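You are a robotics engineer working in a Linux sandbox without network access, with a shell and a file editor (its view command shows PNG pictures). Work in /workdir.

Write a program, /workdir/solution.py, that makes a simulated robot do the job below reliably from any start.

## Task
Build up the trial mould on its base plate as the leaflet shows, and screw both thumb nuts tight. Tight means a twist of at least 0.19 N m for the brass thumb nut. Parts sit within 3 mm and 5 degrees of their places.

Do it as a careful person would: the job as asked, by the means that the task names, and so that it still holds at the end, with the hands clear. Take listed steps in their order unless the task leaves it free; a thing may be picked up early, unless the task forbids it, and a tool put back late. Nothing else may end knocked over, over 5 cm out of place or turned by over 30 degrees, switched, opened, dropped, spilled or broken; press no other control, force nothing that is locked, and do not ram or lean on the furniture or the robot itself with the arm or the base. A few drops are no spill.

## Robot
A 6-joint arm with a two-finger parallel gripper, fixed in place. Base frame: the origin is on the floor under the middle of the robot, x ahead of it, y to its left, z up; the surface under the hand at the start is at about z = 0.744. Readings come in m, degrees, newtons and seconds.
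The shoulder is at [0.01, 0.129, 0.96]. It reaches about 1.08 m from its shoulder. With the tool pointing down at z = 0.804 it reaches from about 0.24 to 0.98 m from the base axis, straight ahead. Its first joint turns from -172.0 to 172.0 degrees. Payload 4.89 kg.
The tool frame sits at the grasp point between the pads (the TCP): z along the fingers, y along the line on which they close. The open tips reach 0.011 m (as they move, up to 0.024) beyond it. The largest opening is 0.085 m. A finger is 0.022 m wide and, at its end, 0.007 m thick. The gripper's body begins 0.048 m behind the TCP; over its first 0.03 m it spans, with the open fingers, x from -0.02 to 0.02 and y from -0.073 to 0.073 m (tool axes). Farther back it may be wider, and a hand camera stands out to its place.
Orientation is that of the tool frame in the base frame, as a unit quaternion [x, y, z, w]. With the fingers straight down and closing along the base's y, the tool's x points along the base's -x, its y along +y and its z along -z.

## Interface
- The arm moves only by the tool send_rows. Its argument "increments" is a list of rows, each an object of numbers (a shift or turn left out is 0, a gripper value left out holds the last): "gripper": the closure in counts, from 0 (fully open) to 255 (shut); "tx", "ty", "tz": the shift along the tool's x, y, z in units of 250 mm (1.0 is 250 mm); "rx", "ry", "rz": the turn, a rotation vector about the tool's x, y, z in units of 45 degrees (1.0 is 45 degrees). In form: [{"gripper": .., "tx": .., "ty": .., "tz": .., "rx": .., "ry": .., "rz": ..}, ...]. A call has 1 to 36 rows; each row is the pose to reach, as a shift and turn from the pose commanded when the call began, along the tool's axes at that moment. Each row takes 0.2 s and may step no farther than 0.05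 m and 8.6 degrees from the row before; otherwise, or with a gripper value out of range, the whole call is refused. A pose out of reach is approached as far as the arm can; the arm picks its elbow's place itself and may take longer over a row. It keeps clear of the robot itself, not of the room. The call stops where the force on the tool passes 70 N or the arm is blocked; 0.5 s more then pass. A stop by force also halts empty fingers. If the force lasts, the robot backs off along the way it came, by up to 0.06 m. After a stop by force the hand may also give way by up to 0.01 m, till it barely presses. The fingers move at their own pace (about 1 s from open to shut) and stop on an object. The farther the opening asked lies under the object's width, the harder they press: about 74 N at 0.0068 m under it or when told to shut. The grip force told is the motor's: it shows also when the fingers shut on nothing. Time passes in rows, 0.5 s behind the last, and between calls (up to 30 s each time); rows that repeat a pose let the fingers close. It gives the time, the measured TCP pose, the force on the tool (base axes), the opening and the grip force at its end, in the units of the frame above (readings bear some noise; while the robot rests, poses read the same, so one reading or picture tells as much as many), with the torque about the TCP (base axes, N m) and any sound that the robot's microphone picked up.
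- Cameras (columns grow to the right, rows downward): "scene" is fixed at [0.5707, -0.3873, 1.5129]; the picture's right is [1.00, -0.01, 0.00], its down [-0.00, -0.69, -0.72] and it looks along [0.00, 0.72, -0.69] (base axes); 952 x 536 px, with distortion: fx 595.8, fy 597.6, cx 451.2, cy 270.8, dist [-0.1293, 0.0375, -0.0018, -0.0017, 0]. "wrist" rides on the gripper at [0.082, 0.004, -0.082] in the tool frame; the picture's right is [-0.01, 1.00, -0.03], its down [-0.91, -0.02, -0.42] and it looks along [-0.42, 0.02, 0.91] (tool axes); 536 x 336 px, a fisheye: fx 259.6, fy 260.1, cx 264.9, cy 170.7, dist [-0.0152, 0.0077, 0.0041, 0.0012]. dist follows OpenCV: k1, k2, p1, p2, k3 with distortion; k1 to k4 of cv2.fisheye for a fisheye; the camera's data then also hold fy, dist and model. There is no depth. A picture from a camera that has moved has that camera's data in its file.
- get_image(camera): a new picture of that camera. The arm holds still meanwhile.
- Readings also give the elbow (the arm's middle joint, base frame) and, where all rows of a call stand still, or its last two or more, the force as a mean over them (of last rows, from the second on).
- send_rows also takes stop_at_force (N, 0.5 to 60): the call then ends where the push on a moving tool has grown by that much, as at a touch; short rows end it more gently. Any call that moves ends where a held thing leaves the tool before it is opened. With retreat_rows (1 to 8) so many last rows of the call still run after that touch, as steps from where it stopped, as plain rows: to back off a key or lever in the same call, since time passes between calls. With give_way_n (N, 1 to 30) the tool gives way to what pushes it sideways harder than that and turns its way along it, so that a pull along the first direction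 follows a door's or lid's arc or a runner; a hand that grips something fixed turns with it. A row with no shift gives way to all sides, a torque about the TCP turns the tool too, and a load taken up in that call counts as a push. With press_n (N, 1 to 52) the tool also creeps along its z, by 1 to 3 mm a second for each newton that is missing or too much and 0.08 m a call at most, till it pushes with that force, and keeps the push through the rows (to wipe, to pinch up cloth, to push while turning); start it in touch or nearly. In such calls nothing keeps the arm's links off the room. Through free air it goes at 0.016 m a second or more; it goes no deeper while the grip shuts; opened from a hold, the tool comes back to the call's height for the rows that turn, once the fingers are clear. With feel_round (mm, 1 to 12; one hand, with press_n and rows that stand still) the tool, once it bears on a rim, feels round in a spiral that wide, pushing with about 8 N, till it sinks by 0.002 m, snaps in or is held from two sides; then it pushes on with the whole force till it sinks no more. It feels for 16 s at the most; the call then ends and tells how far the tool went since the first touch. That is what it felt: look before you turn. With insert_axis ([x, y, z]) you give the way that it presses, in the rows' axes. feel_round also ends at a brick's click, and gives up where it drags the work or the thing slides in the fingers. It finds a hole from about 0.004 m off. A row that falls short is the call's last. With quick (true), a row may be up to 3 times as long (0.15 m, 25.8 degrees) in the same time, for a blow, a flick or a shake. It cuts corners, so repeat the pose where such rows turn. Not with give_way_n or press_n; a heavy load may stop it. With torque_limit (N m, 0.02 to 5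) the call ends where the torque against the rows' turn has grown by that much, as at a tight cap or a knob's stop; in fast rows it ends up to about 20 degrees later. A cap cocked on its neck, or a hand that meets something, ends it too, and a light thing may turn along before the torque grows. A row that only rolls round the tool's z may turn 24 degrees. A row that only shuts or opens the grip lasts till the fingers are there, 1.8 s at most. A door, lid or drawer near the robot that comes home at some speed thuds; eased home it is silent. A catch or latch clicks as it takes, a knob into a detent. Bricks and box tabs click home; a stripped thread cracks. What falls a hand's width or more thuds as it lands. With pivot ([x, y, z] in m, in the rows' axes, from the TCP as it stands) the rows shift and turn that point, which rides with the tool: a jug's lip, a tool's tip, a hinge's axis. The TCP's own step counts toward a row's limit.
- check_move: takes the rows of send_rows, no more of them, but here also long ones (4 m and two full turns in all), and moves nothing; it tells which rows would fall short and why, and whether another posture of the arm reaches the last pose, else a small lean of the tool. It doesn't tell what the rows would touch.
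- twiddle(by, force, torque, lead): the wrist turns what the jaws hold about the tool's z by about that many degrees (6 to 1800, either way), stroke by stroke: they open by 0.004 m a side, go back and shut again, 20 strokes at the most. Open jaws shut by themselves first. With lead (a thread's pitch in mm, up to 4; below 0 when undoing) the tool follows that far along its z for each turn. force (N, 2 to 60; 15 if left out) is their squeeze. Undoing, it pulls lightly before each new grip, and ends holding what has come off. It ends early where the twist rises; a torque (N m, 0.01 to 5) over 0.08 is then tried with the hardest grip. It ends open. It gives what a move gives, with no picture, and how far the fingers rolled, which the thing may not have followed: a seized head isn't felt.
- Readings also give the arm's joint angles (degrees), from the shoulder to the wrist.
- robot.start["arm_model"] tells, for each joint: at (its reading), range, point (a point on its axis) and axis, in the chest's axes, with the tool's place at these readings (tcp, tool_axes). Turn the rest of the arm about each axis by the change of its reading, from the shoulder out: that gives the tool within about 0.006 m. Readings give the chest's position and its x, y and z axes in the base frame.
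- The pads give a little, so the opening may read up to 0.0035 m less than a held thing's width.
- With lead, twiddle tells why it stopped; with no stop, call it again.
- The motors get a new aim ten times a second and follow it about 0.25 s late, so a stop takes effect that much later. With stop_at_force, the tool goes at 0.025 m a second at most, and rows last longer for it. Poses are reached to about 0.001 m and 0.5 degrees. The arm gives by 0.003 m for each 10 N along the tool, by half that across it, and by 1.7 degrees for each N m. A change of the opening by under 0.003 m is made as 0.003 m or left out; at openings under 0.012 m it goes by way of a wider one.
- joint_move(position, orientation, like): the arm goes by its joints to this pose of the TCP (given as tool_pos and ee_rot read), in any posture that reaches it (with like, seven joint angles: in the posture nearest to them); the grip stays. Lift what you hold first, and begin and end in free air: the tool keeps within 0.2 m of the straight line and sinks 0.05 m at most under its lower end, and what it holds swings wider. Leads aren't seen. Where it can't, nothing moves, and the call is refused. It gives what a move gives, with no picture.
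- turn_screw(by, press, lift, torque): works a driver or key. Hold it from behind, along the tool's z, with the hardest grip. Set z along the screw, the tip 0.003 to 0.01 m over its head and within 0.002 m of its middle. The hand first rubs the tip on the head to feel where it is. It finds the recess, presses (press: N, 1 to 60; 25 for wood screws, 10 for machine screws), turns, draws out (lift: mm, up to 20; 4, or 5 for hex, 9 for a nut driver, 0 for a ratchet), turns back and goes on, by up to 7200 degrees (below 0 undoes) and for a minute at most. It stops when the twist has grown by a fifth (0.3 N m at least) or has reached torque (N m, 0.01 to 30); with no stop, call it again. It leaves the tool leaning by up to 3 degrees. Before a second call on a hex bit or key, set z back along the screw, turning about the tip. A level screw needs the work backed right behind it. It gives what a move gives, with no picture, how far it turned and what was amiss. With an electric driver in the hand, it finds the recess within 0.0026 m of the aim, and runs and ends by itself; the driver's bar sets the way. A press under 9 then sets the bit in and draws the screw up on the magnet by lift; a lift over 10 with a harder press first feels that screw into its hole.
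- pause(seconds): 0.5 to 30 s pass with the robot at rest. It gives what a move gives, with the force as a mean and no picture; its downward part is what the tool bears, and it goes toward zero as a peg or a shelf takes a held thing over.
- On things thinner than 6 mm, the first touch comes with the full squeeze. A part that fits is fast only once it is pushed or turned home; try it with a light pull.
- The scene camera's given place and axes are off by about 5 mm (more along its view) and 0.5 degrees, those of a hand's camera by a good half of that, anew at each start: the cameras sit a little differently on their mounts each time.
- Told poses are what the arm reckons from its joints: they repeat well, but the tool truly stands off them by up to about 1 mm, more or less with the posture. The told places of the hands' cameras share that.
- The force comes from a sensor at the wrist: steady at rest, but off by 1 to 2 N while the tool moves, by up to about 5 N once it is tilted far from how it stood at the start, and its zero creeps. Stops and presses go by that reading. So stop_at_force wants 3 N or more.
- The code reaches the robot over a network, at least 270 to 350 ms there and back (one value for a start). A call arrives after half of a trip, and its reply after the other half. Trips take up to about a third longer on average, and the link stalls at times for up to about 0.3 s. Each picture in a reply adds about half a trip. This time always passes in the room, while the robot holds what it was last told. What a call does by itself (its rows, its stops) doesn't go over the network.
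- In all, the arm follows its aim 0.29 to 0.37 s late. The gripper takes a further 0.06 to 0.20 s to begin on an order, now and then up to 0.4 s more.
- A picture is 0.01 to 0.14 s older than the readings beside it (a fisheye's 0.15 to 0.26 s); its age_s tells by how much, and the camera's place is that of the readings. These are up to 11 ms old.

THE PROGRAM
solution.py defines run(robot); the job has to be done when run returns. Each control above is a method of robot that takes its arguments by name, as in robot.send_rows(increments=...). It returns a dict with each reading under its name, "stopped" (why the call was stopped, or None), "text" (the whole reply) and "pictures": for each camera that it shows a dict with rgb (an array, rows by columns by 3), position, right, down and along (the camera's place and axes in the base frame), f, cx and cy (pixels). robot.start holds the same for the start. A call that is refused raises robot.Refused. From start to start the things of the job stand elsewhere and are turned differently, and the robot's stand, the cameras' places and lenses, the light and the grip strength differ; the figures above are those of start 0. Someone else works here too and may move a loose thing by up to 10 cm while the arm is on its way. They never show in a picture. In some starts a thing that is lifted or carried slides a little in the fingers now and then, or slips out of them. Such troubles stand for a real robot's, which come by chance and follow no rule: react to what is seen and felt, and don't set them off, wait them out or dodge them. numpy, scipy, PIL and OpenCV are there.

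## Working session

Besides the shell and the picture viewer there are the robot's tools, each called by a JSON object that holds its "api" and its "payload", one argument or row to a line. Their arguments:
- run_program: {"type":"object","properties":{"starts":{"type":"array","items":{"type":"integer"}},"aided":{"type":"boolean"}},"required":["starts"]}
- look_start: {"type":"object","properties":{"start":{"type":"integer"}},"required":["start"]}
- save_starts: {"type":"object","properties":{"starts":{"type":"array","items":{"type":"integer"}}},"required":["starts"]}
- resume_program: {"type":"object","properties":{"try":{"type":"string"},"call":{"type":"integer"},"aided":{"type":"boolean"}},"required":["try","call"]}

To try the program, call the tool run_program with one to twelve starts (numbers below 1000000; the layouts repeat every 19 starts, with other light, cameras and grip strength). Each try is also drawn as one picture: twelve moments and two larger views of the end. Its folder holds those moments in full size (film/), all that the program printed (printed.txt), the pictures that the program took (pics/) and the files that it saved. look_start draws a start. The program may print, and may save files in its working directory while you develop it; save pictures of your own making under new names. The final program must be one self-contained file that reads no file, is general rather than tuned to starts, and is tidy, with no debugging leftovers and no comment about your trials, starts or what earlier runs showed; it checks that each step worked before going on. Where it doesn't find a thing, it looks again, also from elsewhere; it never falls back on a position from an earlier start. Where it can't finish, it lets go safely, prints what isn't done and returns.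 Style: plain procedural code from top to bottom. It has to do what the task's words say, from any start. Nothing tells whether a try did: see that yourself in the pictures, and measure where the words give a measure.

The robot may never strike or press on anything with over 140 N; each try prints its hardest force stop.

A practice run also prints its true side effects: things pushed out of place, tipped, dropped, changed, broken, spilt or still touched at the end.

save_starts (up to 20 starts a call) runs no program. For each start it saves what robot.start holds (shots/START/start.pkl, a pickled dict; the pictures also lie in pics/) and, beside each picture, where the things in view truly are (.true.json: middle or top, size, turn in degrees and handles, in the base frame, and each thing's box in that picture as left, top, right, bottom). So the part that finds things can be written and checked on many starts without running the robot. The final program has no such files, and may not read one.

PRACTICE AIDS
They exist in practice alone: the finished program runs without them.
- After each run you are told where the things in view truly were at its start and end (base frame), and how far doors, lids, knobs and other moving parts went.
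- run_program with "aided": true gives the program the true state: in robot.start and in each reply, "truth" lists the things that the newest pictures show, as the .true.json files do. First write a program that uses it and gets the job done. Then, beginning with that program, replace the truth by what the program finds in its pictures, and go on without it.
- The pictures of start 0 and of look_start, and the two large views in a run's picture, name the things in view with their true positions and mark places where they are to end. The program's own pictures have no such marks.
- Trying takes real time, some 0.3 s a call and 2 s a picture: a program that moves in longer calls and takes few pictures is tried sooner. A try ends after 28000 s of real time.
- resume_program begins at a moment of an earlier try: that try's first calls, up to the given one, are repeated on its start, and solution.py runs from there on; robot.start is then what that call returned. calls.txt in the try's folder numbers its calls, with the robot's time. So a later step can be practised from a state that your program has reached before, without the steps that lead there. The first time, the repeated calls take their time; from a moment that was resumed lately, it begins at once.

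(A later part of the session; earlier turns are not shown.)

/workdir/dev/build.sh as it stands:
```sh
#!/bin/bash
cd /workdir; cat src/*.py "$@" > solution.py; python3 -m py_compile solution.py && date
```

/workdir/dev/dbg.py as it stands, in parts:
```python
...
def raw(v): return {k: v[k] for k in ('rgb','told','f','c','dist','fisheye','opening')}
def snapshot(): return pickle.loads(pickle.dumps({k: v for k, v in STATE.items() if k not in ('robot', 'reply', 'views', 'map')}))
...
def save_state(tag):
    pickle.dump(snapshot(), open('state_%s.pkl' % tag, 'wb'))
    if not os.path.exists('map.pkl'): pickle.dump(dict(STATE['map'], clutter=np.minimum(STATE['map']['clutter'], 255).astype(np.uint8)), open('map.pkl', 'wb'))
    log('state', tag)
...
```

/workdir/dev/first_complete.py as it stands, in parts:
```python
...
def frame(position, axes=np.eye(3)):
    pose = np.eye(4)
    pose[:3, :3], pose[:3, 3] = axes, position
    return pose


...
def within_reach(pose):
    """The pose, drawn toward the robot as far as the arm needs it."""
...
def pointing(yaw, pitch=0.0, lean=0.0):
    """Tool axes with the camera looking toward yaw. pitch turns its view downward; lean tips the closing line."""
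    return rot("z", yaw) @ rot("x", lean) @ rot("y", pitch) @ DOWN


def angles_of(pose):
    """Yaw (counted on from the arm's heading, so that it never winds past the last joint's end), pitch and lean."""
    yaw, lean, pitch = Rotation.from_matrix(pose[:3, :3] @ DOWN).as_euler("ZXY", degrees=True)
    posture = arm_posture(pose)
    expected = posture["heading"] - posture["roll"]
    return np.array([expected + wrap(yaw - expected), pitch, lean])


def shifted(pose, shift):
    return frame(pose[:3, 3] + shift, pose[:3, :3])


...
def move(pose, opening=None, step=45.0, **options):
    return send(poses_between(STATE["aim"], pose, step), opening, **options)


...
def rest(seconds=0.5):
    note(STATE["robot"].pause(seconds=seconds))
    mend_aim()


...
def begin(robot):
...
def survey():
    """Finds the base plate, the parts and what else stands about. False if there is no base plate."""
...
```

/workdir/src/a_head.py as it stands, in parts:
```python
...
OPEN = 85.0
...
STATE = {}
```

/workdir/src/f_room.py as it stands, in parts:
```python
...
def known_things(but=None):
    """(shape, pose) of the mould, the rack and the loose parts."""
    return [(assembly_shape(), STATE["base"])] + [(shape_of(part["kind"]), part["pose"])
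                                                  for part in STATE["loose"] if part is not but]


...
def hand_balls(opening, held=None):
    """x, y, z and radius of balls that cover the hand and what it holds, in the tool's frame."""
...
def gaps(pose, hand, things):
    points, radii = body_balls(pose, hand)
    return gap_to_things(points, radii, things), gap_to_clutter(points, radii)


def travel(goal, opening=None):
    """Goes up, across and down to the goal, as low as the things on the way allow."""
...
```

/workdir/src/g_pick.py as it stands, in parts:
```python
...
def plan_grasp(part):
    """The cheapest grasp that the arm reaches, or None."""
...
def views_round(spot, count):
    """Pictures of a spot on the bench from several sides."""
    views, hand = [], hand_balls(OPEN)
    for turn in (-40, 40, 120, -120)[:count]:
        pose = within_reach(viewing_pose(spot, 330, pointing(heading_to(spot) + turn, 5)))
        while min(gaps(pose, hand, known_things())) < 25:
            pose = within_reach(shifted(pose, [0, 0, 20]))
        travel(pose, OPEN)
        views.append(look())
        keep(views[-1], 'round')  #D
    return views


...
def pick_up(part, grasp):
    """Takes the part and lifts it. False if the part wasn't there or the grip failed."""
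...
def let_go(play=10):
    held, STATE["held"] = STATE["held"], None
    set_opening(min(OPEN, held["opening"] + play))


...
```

View /workdir/v/a.png

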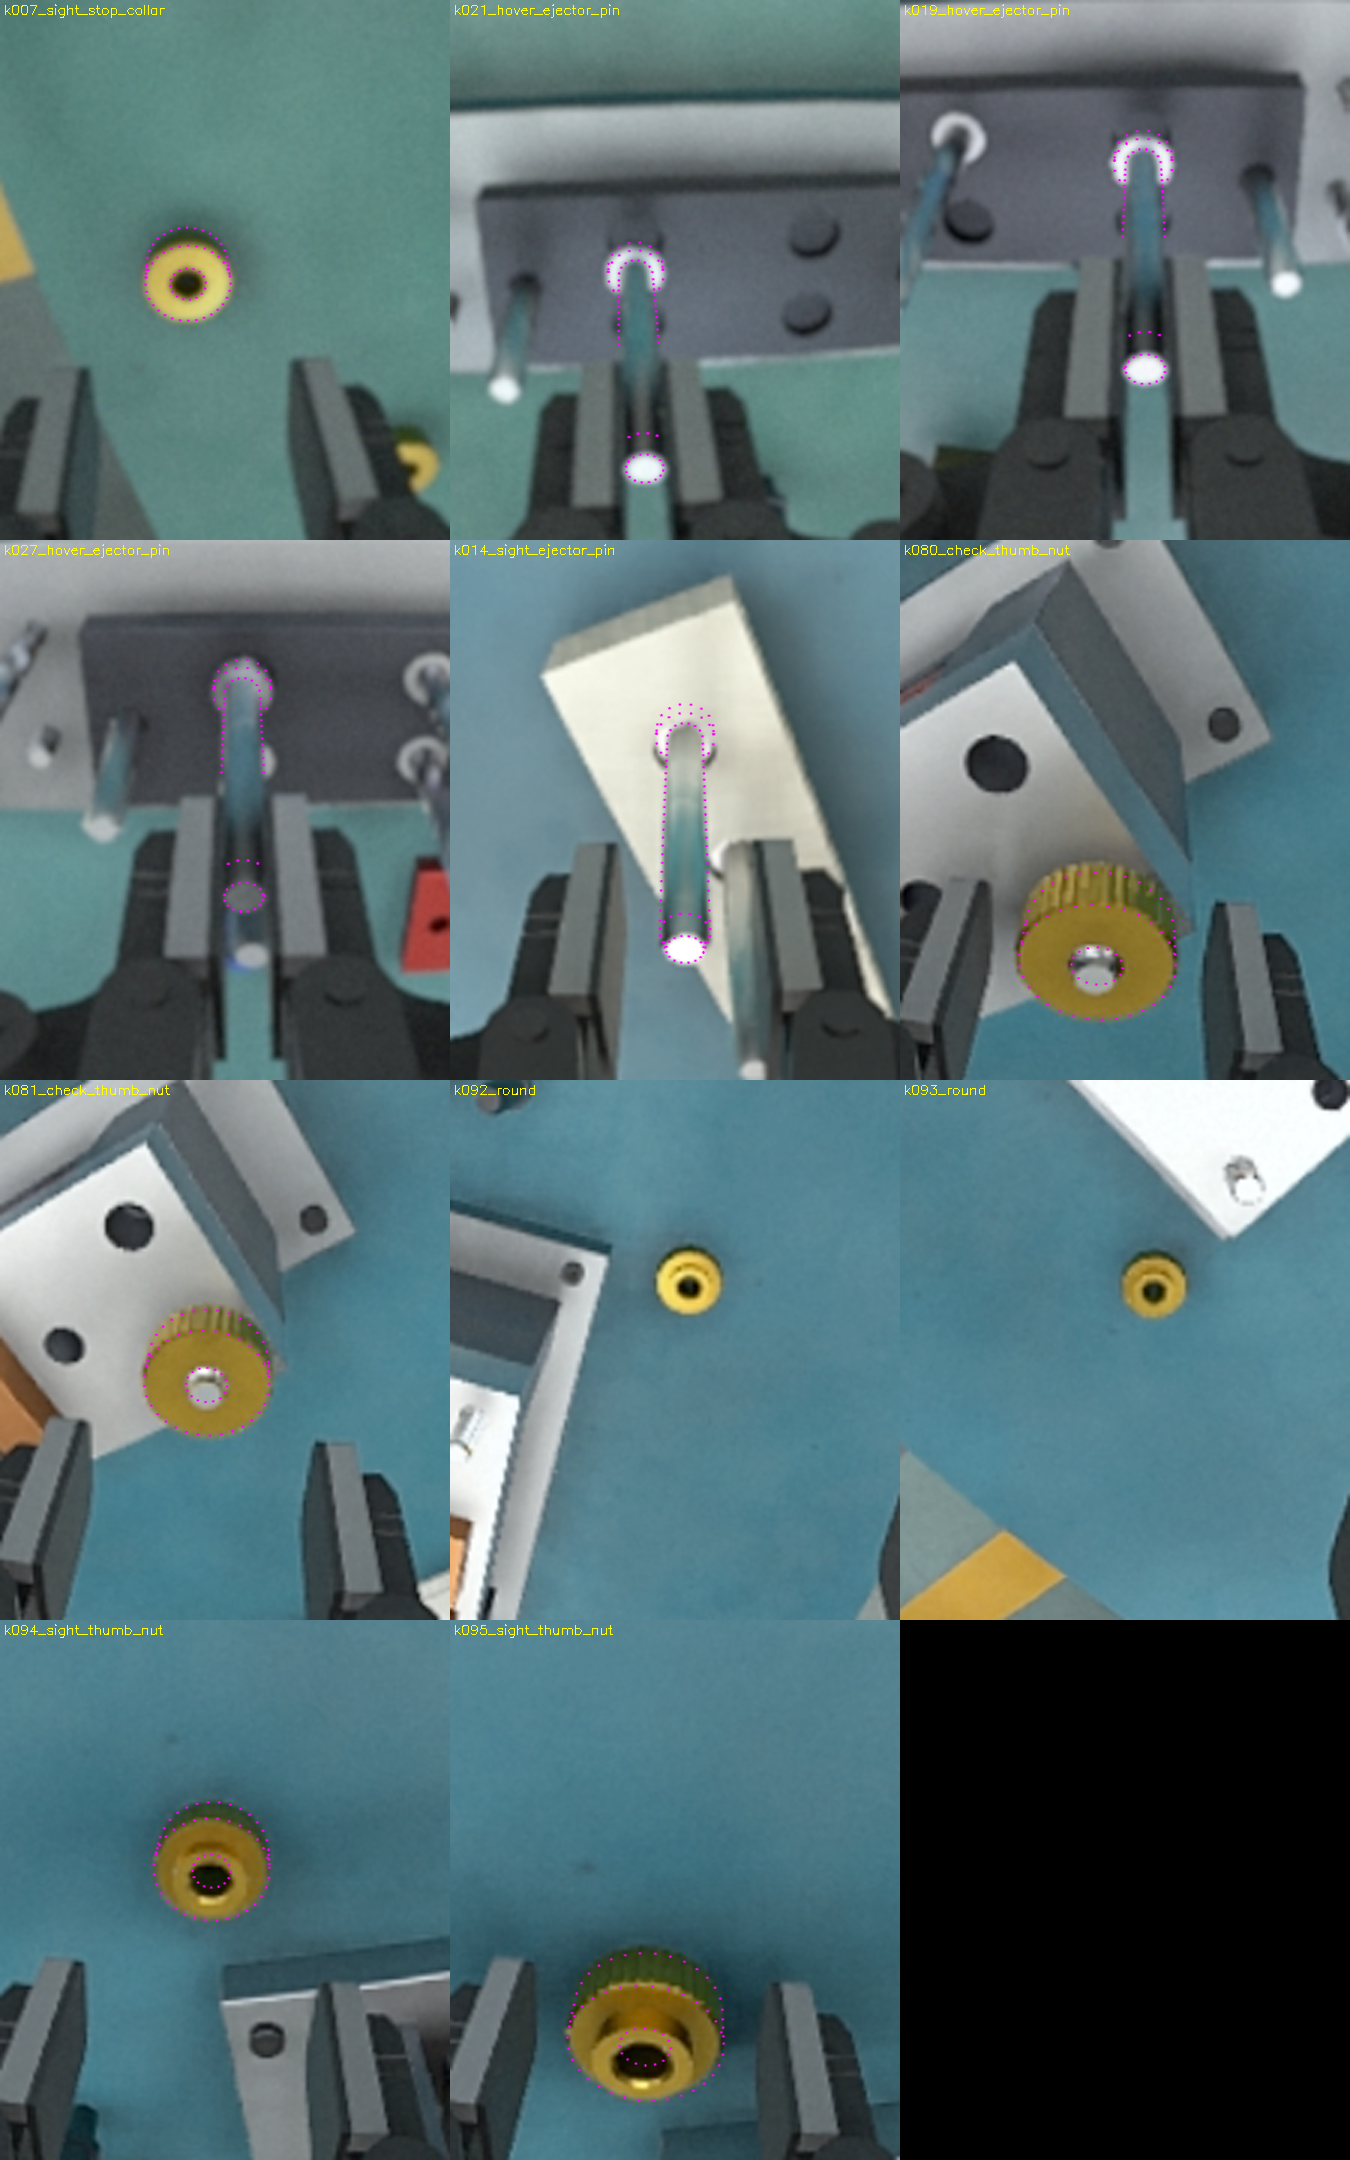

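```bash
cd /workdir && grep -E "sight ejector pin|in tool" runs/020_start99/log.txt | tail -11; dev/K 2 1 130,20,400,290 $(ls runs/020_start99/k*sight_ejector_pin* | tail -6)
```

```text
 228.7   in tool [-1.43  0.11 24.55] width 50.4 of 50.5 [0.1 0.  0.7]
 255.6   sight ejector pin [769.54 381.88 761.92] [-3.69  1.15  0.  ] agree 0.73
 261.3   sight ejector pin [769.56 381.94 761.74] [ 0.02  0.07 -0.18] agree 0.75
 263.6   in tool [ 0.5  -0.16 79.96] width 8.0 of 8.0 [ 0.4 -0.1  0.1]
 311.1   sight ejector pin [801.96 370.14 761.92] [-1.88 -1.12  0.  ] agree 0.69
 316.7   sight ejector pin [801.89 370.05 761.72] [-0.07 -0.1  -0.21] agree 0.76
 319.1   in tool [-0.42 -1.16 79.08] width 8.0 of 8.0 [-0.6  0.   0.2]
 343.6   sight ejector pin [837.62 362.96 761.92] [ 0.25 -0.39  0.  ] agree 0.40
 349.2   sight ejector pin [838.44 362.07 761.87] [ 0.82 -0.88 -0.05] agree 0.37
 351.5   in tool [-1.92 -0.6  79.53] width 8.0 of 8.0 [-1.1 -1.3  0.8]
 388.4   sight ejector pin [868.41 346.98 761.92] [1.42 0.48 0.  ] agree 0.30
```

View /workdir/v/a.png

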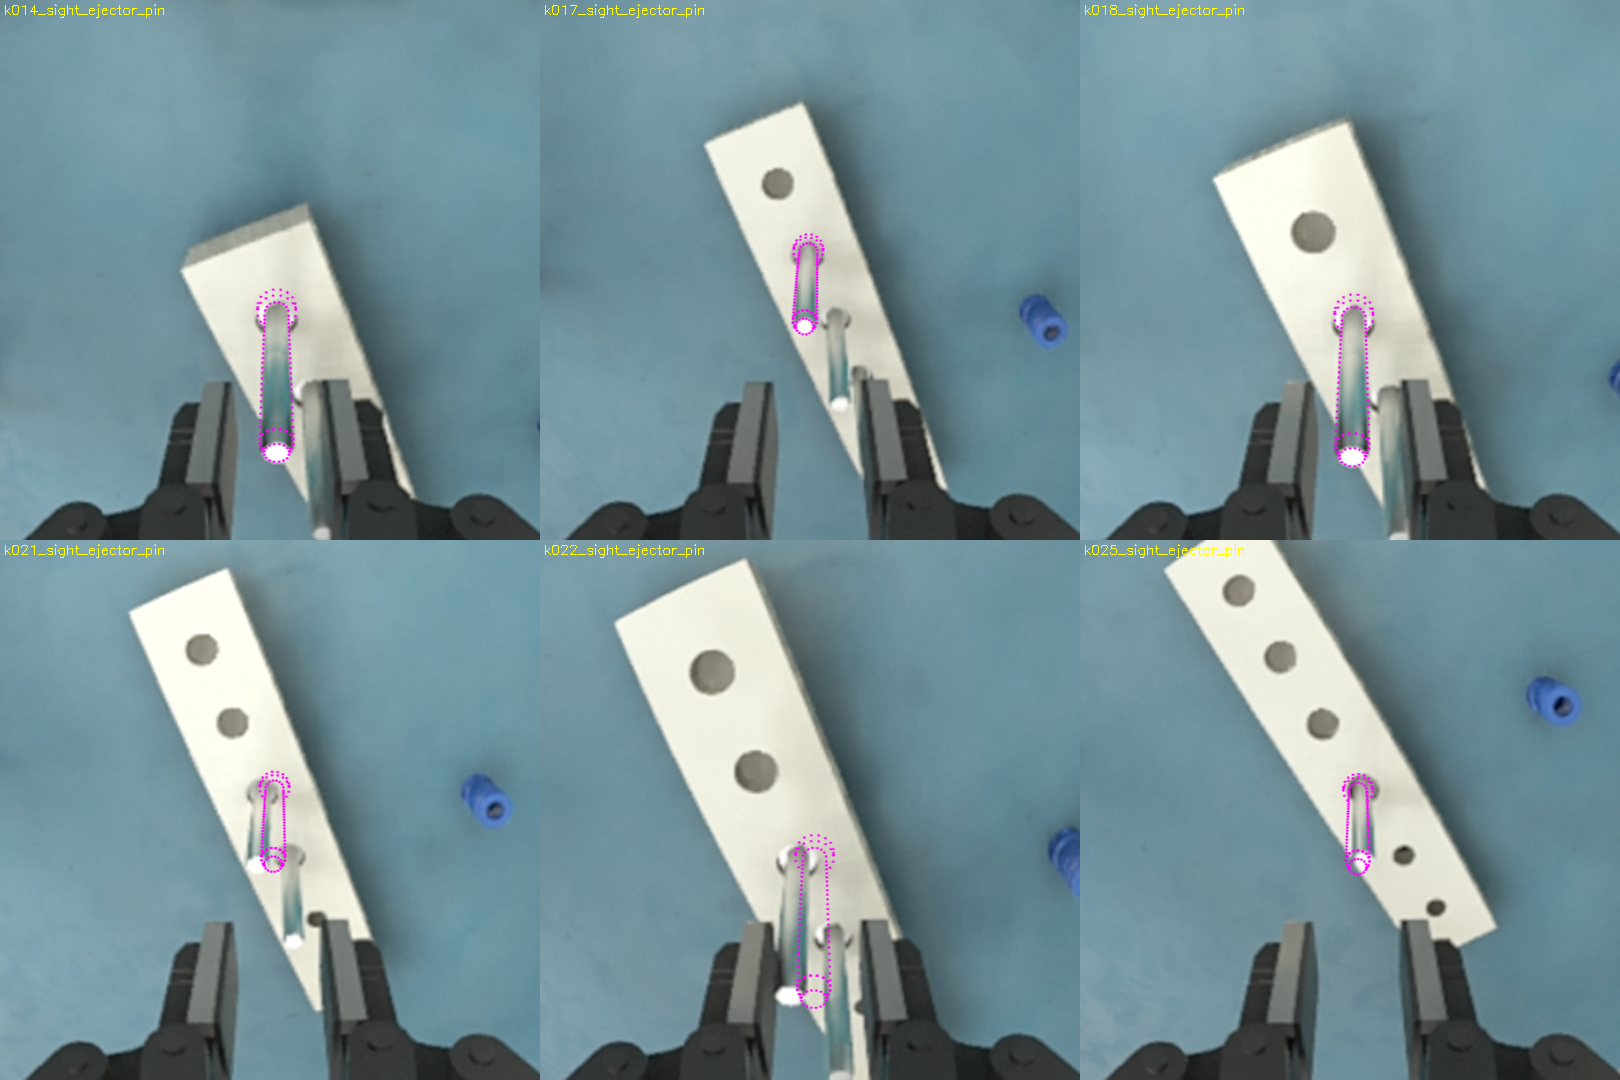

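```bash
cd /workdir && sed -i 's/for turn in (-40, 40, 120, -120)\[:count\]:/for turn in (-125, -45, 45, 125)[:count]:/; s/viewing_pose(spot, 330, pointing(heading_to(spot) + turn, 5))/viewing_pose(spot, 310, pointing(heading_to(spot) + turn, -5))/' src/g_pick.py && cat > dev/p9.py <<'EOF'
def run(robot):
    begin(robot); survey(); rest(); save_state('0')
    rng = np.random.default_rng(int(STATE['bench'] * 100))
    kinds = ['ejector pin', 'leader pin', 'thumb nut', 'return spring', 'riser block', 'core insert', 'stop collar', 'ejector pin', 'retainer plate',
             'leader pin', 'thumb nut', 'return spring', 'ejector plate', 'ejector pin', 'riser block', 'core plate']
    for i, kind in enumerate(kinds):
        plans = [(plan_grasp(p), p) for p in STATE['loose'] if p['kind'] == kind]
        plans = [p for p in plans if p[0] and p[0]['cost'] < 60]
        if not plans: continue
        g, part = min(plans, key=lambda p: p[0]['cost'])
        if not pick_up(part, g) or not STATE['held']: continue
        t = rng.choice([0.05, 0.2, 0.6, 0.9])
        spot = (1 - t) * part['pose'][:3, 3] + t * STATE['base'][:3, 3]; spot[2] = STATE['bench']
        tilt = 5 if 'plate' in kind else 40
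        goal = within_reach(frame(spot + [0, 0, 60 + STATE['held']['pose'][2, 3]], pointing(angles_of(STATE['aim'])[0], rng.uniform(.3, 1) * tilt, rng.uniform(-.6, .6) * tilt)))
        while min(gaps(goal, hand_balls(OPEN, STATE['held']), known_things())) < 15: goal = within_reach(shifted(goal, [0, 0, 10]))
        travel(goal)
        if STATE['held']: let_go(30)
        move(within_reach(shifted(STATE['aim'], [0, 0, 60])))
        views = views_round(spot, 4)
        truth = robot.get_image(camera='wrist').get('truth')
        pickle.dump(dict(kind=kind, spot=spot, views=[raw(v) for v in views], state=snapshot(), truth=truth), open('drop%02d.pkl' % i, 'wb'))
def keep(*a): pass
EOF
dev/build.sh dev/dbg.py dev/p9.py
```

```text
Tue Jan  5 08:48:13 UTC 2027
```

{"api": "run_program", "payload": {
  "starts": [103,104,106,108,111],
  "aided": true
}}

```text
start 103: the program ran to its end; ended at 918 s after 427 calls; force stops 0; side effects: tm nut0 was dropped, not set down; picture: runs/021_start103/film.png
truly, at the start (base frame, m): black ejector plate middle [0.395, 0.722, 0.738], turned -40.0 degrees; red retainer plate middle [0.468, 0.834, 0.737], turned -72.0 degrees; silver core plate middle [0.278, 0.621, 0.741], turned -40.0 degrees; ejector pin middle [0.737, 0.548, 0.776], turned 127.0 degrees; ejector pin middle [0.768, 0.541, 0.776], turned -46.0 degrees; ejector pin middle [0.799, 0.535, 0.776], turned -23.0 degrees; ejector pin middle [0.83, 0.529, 0.776], turned 55.0 degrees; brass stop collar middle [0.622, 0.753, 0.737], turned -85.0 degrees; blue return spring middle [0.585, 0.333, 0.744], turned 140.0 degrees; grey riser block middle [0.468, 0.556, 0.759], turned 165.0 degrees; copper core insert middle [0.757, 0.475, 0.742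], turned 59.0 degrees; black leader pin middle [0.902, 0.283, 0.754], turned 78.0 degrees; brass stop collar middle [0.67, 0.331, 0.737], turned -17.0 degrees; blue return spring middle [0.85, 0.172, 0.744], turned -56.0 degrees; grey riser block middle [0.666, 0.429, 0.759], turned -31.0 degrees; copper core insert middle [0.967, 0.394, 0.742], turned 22.0 degrees
truly, at the end (base frame, m): black ejector plate middle [0.376, 0.631, 0.755], turned -178.0 degrees; red retainer plate middle [0.485, 0.785, 0.737], turned -72.0 degrees; silver core plate middle [0.447, 0.599, 0.784], turned -42.0 degrees; ejector pin middle [0.716, 0.511, 0.737], turned -141.0 degrees; ejector pin middle [0.601, 0.58, 0.752], turned 52.0 degrees; ejector pin middle [0.646, 0.425, 0.737], turned 146.0 degrees; ejector pin middle [0.83, 0.529, 0.776], turned 55.0 degrees; brass stop collar middle [0.622, 0.753, 0.737], turned -85.0 degrees; grey riser block middle [0.534, 0.57, 0.758], turned 31.0 degrees; copper core insert middle [0.759, 0.394, 0.742], turned 44.0 degrees; black leader pin middle [0.449, 0.509, 0.739], turned -121.0 degrees; brass stop collar middle [0.544, 0.5, 0.741], turned 143.0 degrees; blue return spring middle [0.866, 0.332, 0.74], turned -23.0 degrees; grey riser block middle [0.587, 0.466, 0.743], turned 91.0 degrees; copper core insert middle [0.967, 0.394, 0.742], turned 22.0 degrees; black leader pin middle [0.559, 0.512, 0.739], turned -87.0 degrees

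start 104: the program ran to its end; ended at 825 s after 387 calls; force stops 0; side effects: tm ejector was dropped, not set down; picture: runs/021_start104/film.png
truly, at the start (base frame, m): black ejector plate middle [0.432, 0.831, 0.743], turned -34.0 degrees; red retainer plate middle [0.369, 0.478, 0.742], turned 121.0 degrees; silver core plate middle [0.284, 0.684, 0.747], turned -18.0 degrees; ejector pin middle [0.698, 0.421, 0.785], turned 47.0 degrees; ejector pin middle [0.726, 0.4, 0.785], turned 171.0 degrees; ejector pin middle [0.753, 0.379, 0.785], turned 17.0 degrees; ejector pin middle [0.781, 0.358, 0.785], turned 152.0 degrees; brass stop collar middle [0.451, 0.37, 0.742], turned 155.0 degrees; blue return spring middle [0.868, 0.198, 0.75], turned 171.0 degrees; grey riser block middle [0.502, 0.708, 0.767], turned -37.0 degrees; copper core insert middle [0.699, 0.22, 0.747], turned -16.0 degrees; black leader pin middle [0.571, 0.565, 0.761], turned -177.0 degrees; brass stop collar middle [0.952, 0.381, 0.742], turned -138.0 degrees; blue return spring middle [0.531, 0.398, 0.75], turned -135.0 degrees; grey riser block middle [0.559, 0.244, 0.767], turned -119.0 degrees; copper core insert middle [0.763, 0.481, 0.747], turned -10.0 degrees
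truly, at the end (base frame, m): black ejector plate middle [0.437, 0.816, 0.743], turned -32.0 degrees; red retainer plate middle [0.464, 0.463, 0.751], turned 144.0 degrees; silver core plate middle [0.232, 0.606, 0.747], turned -20.0 degrees; ejector pin middle [0.643, 0.432, 0.76], turned 80.0 degrees; ejector pin middle [0.717, 0.34, 0.742], turned 2.0 degrees; ejector pin middle [0.753, 0.379, 0.785], turned 17.0 degrees; ejector pin middle [0.736, 0.374, 0.762], turned -144.0 degrees; brass stop collar middle [0.443, 0.401, 0.742], turned 148.0 degrees; blue return spring middle [0.534, 0.42, 0.745], turned -5.0 degrees; grey riser block middle [0.636, 0.713, 0.766], turned -24.0 degrees; copper core insert middle [0.699, 0.22, 0.747], turned -16.0 degrees; black leader pin middle [0.575, 0.522, 0.76], turned -108.0 degrees; brass stop collar middle [0.952, 0.381, 0.742], turned -138.0 degrees; blue return spring middle [0.531, 0.398, 0.75], turned -135.0 degrees; grey riser block middle [0.575, 0.359, 0.749], turned 124.0 degrees; copper core insert middle [0.734, 0.493, 0.747], turned -1.0 degrees

start 106: the program ran to its end; ended at 921 s after 427 calls; force stops 0; side effects: tm spring1 was dropped, not set down; picture: runs/021_start106/film.png
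truly, at the start (base frame, m): black ejector plate middle [0.374, 0.766, 0.751], turned -24.0 degrees; red retainer plate middle [0.466, 0.852, 0.75], turned 95.0 degrees; silver core plate middle [0.262, 0.702, 0.756], turned -42.0 degrees; ejector pin middle [0.752, 0.511, 0.796], turned 83.0 degrees; ejector pin middle [0.786, 0.499, 0.796], turned -75.0 degrees; ejector pin middle [0.821, 0.487, 0.796], turned -117.0 degrees; ejector pin middle [0.855, 0.476, 0.796], turned -55.0 degrees; brass stop collar middle [0.5, 0.5, 0.75], turned 125.0 degrees; blue return spring middle [0.704, 0.625, 0.759], turned 140.0 degrees; grey riser block middle [0.402, 0.606, 0.777], turned -77.0 degrees; copper core insert middle [0.716, 0.401, 0.756], turned -130.0 degrees; black leader pin middle [0.761, 0.64, 0.771], turned 100.0 degrees; brass stop collar middle [0.398, 0.491, 0.75], turned -83.0 degrees; blue return spring middle [0.838, 0.279, 0.759], turned 13.0 degrees; grey riser block middle [0.618, 0.501, 0.777], turned -117.0 degrees; copper core insert middle [0.559, 0.414, 0.756], turned -109.0 degrees
truly, at the end (base frame, m): black ejector plate middle [0.395, 0.657, 0.777], turned -176.0 degrees; red retainer plate middle [0.492, 0.817, 0.75], turned 105.0 degrees; silver core plate middle [0.317, 0.691, 0.756], turned -44.0 degrees; ejector pin middle [0.759, 0.588, 0.751], turned -25.0 degrees; ejector pin middle [0.708, 0.637, 0.751], turned -70.0 degrees; ejector pin middle [0.823, 0.492, 0.796], turned -118.0 degrees; ejector pin middle [0.857, 0.479, 0.796], turned -57.0 degrees; brass stop collar middle [0.5, 0.5, 0.75], turned 125.0 degrees; blue return spring middle [0.434, 0.519, 0.754], turned 147.0 degrees; grey riser block middle [0.422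, 0.594, 0.758], turned -92.0 degrees; copper core insert middle [0.716, 0.401, 0.756], turned -130.0 degrees; black leader pin middle [0.705, 0.554, 0.753], turned 61.0 degrees; brass stop collar middle [0.456, 0.627, 0.755], turned 100.0 degrees; blue return spring middle [0.748, 0.379, 0.754], turned 48.0 degrees; grey riser block middle [0.556, 0.504, 0.758], turned 63.0 degrees; copper core insert middle [0.562, 0.441, 0.756], turned -123.0 degrees

start 108: the program ran to its end; ended at 857 s after 402 calls; force stops 0; side effects: tm nut1 was dropped, not set down; picture: runs/021_start108/film.png
truly, at the start (base frame, m): black ejector plate middle [0.676, 0.639, 0.744], turned -87.0 degrees; red retainer plate middle [0.498, 0.673, 0.743], turned -32.0 degrees; silver core plate middle [0.377, 0.518, 0.748], turned 99.0 degrees; ejector pin middle [0.735, 0.333, 0.783], turned 141.0 degrees; ejector pin middle [0.759, 0.312, 0.783], turned 155.0 degrees; ejector pin middle [0.783, 0.291, 0.783], turned -122.0 degrees; ejector pin middle [0.807, 0.27, 0.783], turned -138.0 degrees; brass stop collar middle [0.927, 0.311, 0.743], turned -66.0 degrees; blue return spring middle [0.853, 0.158, 0.75], turned -52.0 degrees; grey riser block middle [0.77, 0.534, 0.766], turned 108.0 degrees; copper core insert middle [0.569, 0.367, 0.748], turned 67.0 degrees; black leader pin middle [0.734, 0.486, 0.761], turned -147.0 degrees; brass stop collar middle [0.66, 0.513, 0.743], turned -85.0 degrees; blue return spring middle [0.978, 0.189, 0.75], turned -59.0 degrees; grey riser block middle [0.658, 0.246, 0.766], turned 92.0 degrees; copper core insert middle [0.732, 0.226, 0.748], turned -57.0 degrees
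truly, at the end (base frame, m): black ejector plate middle [0.674, 0.629, 0.744], turned -87.0 degrees; red retainer plate middle [0.603, 0.381, 0.762], turned -65.0 degrees; silver core plate middle [0.468, 0.466, 0.748], turned 65.0 degrees; ejector pin middle [0.732, 0.377, 0.743], turned 29.0 degrees; ejector pin middle [0.759, 0.312, 0.783], turned 155.0 degrees; ejector pin middle [0.648, 0.402, 0.769], turned -96.0 degrees; ejector pin middle [0.698, 0.336, 0.751], turned -169.0 degrees; brass stop collar middle [0.927, 0.311, 0.743], turned -66.0 degrees; blue return spring middle [0.711, 0.332, 0.769], turned -75.0 degrees; grey riser block middle [0.712, 0.507, 0.766], turned 125.0 degrees; copper core insert middle [0.569, 0.367, 0.748], turned 66.0 degrees; black leader pin middle [0.734, 0.486, 0.761], turned -147.0 degrees; brass stop collar middle [0.637, 0.552, 0.747], turned 81.0 degrees; blue return spring middle [0.622, 0.373, 0.746], turned 29.0 degrees; grey riser block middle [0.645, 0.445, 0.765], turned 177.0 degrees; copper core insert middle [0.587, 0.459, 0.763], turned -88.0 degrees

start 111: the program ran to its end; ended at 878 s after 412 calls; force stops 0; side effects: tm retainer was dropped, not set down; picture: runs/021_start111/film.png
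truly, at the start (base frame, m): black ejector plate middle [0.314, 0.688, 0.755], turned 122.0 degrees; red retainer plate middle [0.491, 0.716, 0.754], turned 151.0 degrees; silver core plate middle [0.214, 0.644, 0.759], turned -56.0 degrees; ejector pin middle [0.622, 0.311, 0.797], turned -123.0 degrees; ejector pin middle [0.654, 0.3, 0.797], turned -163.0 degrees; ejector pin middle [0.686, 0.289, 0.797], turned -136.0 degrees; ejector pin middle [0.719, 0.278, 0.797], turned -18.0 degrees; brass stop collar middle [0.521, 0.3, 0.754], turned -173.0 degrees; blue return spring middle [0.664, 0.471, 0.762], turned 163.0 degrees; grey riser block middle [0.276, 0.438, 0.779], turned 80.0 degrees; copper core insert middle [0.626, 0.545, 0.76], turned -83.0 degrees; black leader pin middle [0.706, 0.147, 0.773], turned 132.0 degrees; brass stop collar middle [0.86, 0.296, 0.754], turned 72.0 degrees; blue return spring middle [0.427, 0.395, 0.762], turned 107.0 degrees; grey riser block middle [0.562, 0.24, 0.779], turned 81.0 degrees; copper core insert middle [0.565, 0.164, 0.76], turned -166.0 degrees
truly, at the end (base frame, m):
```

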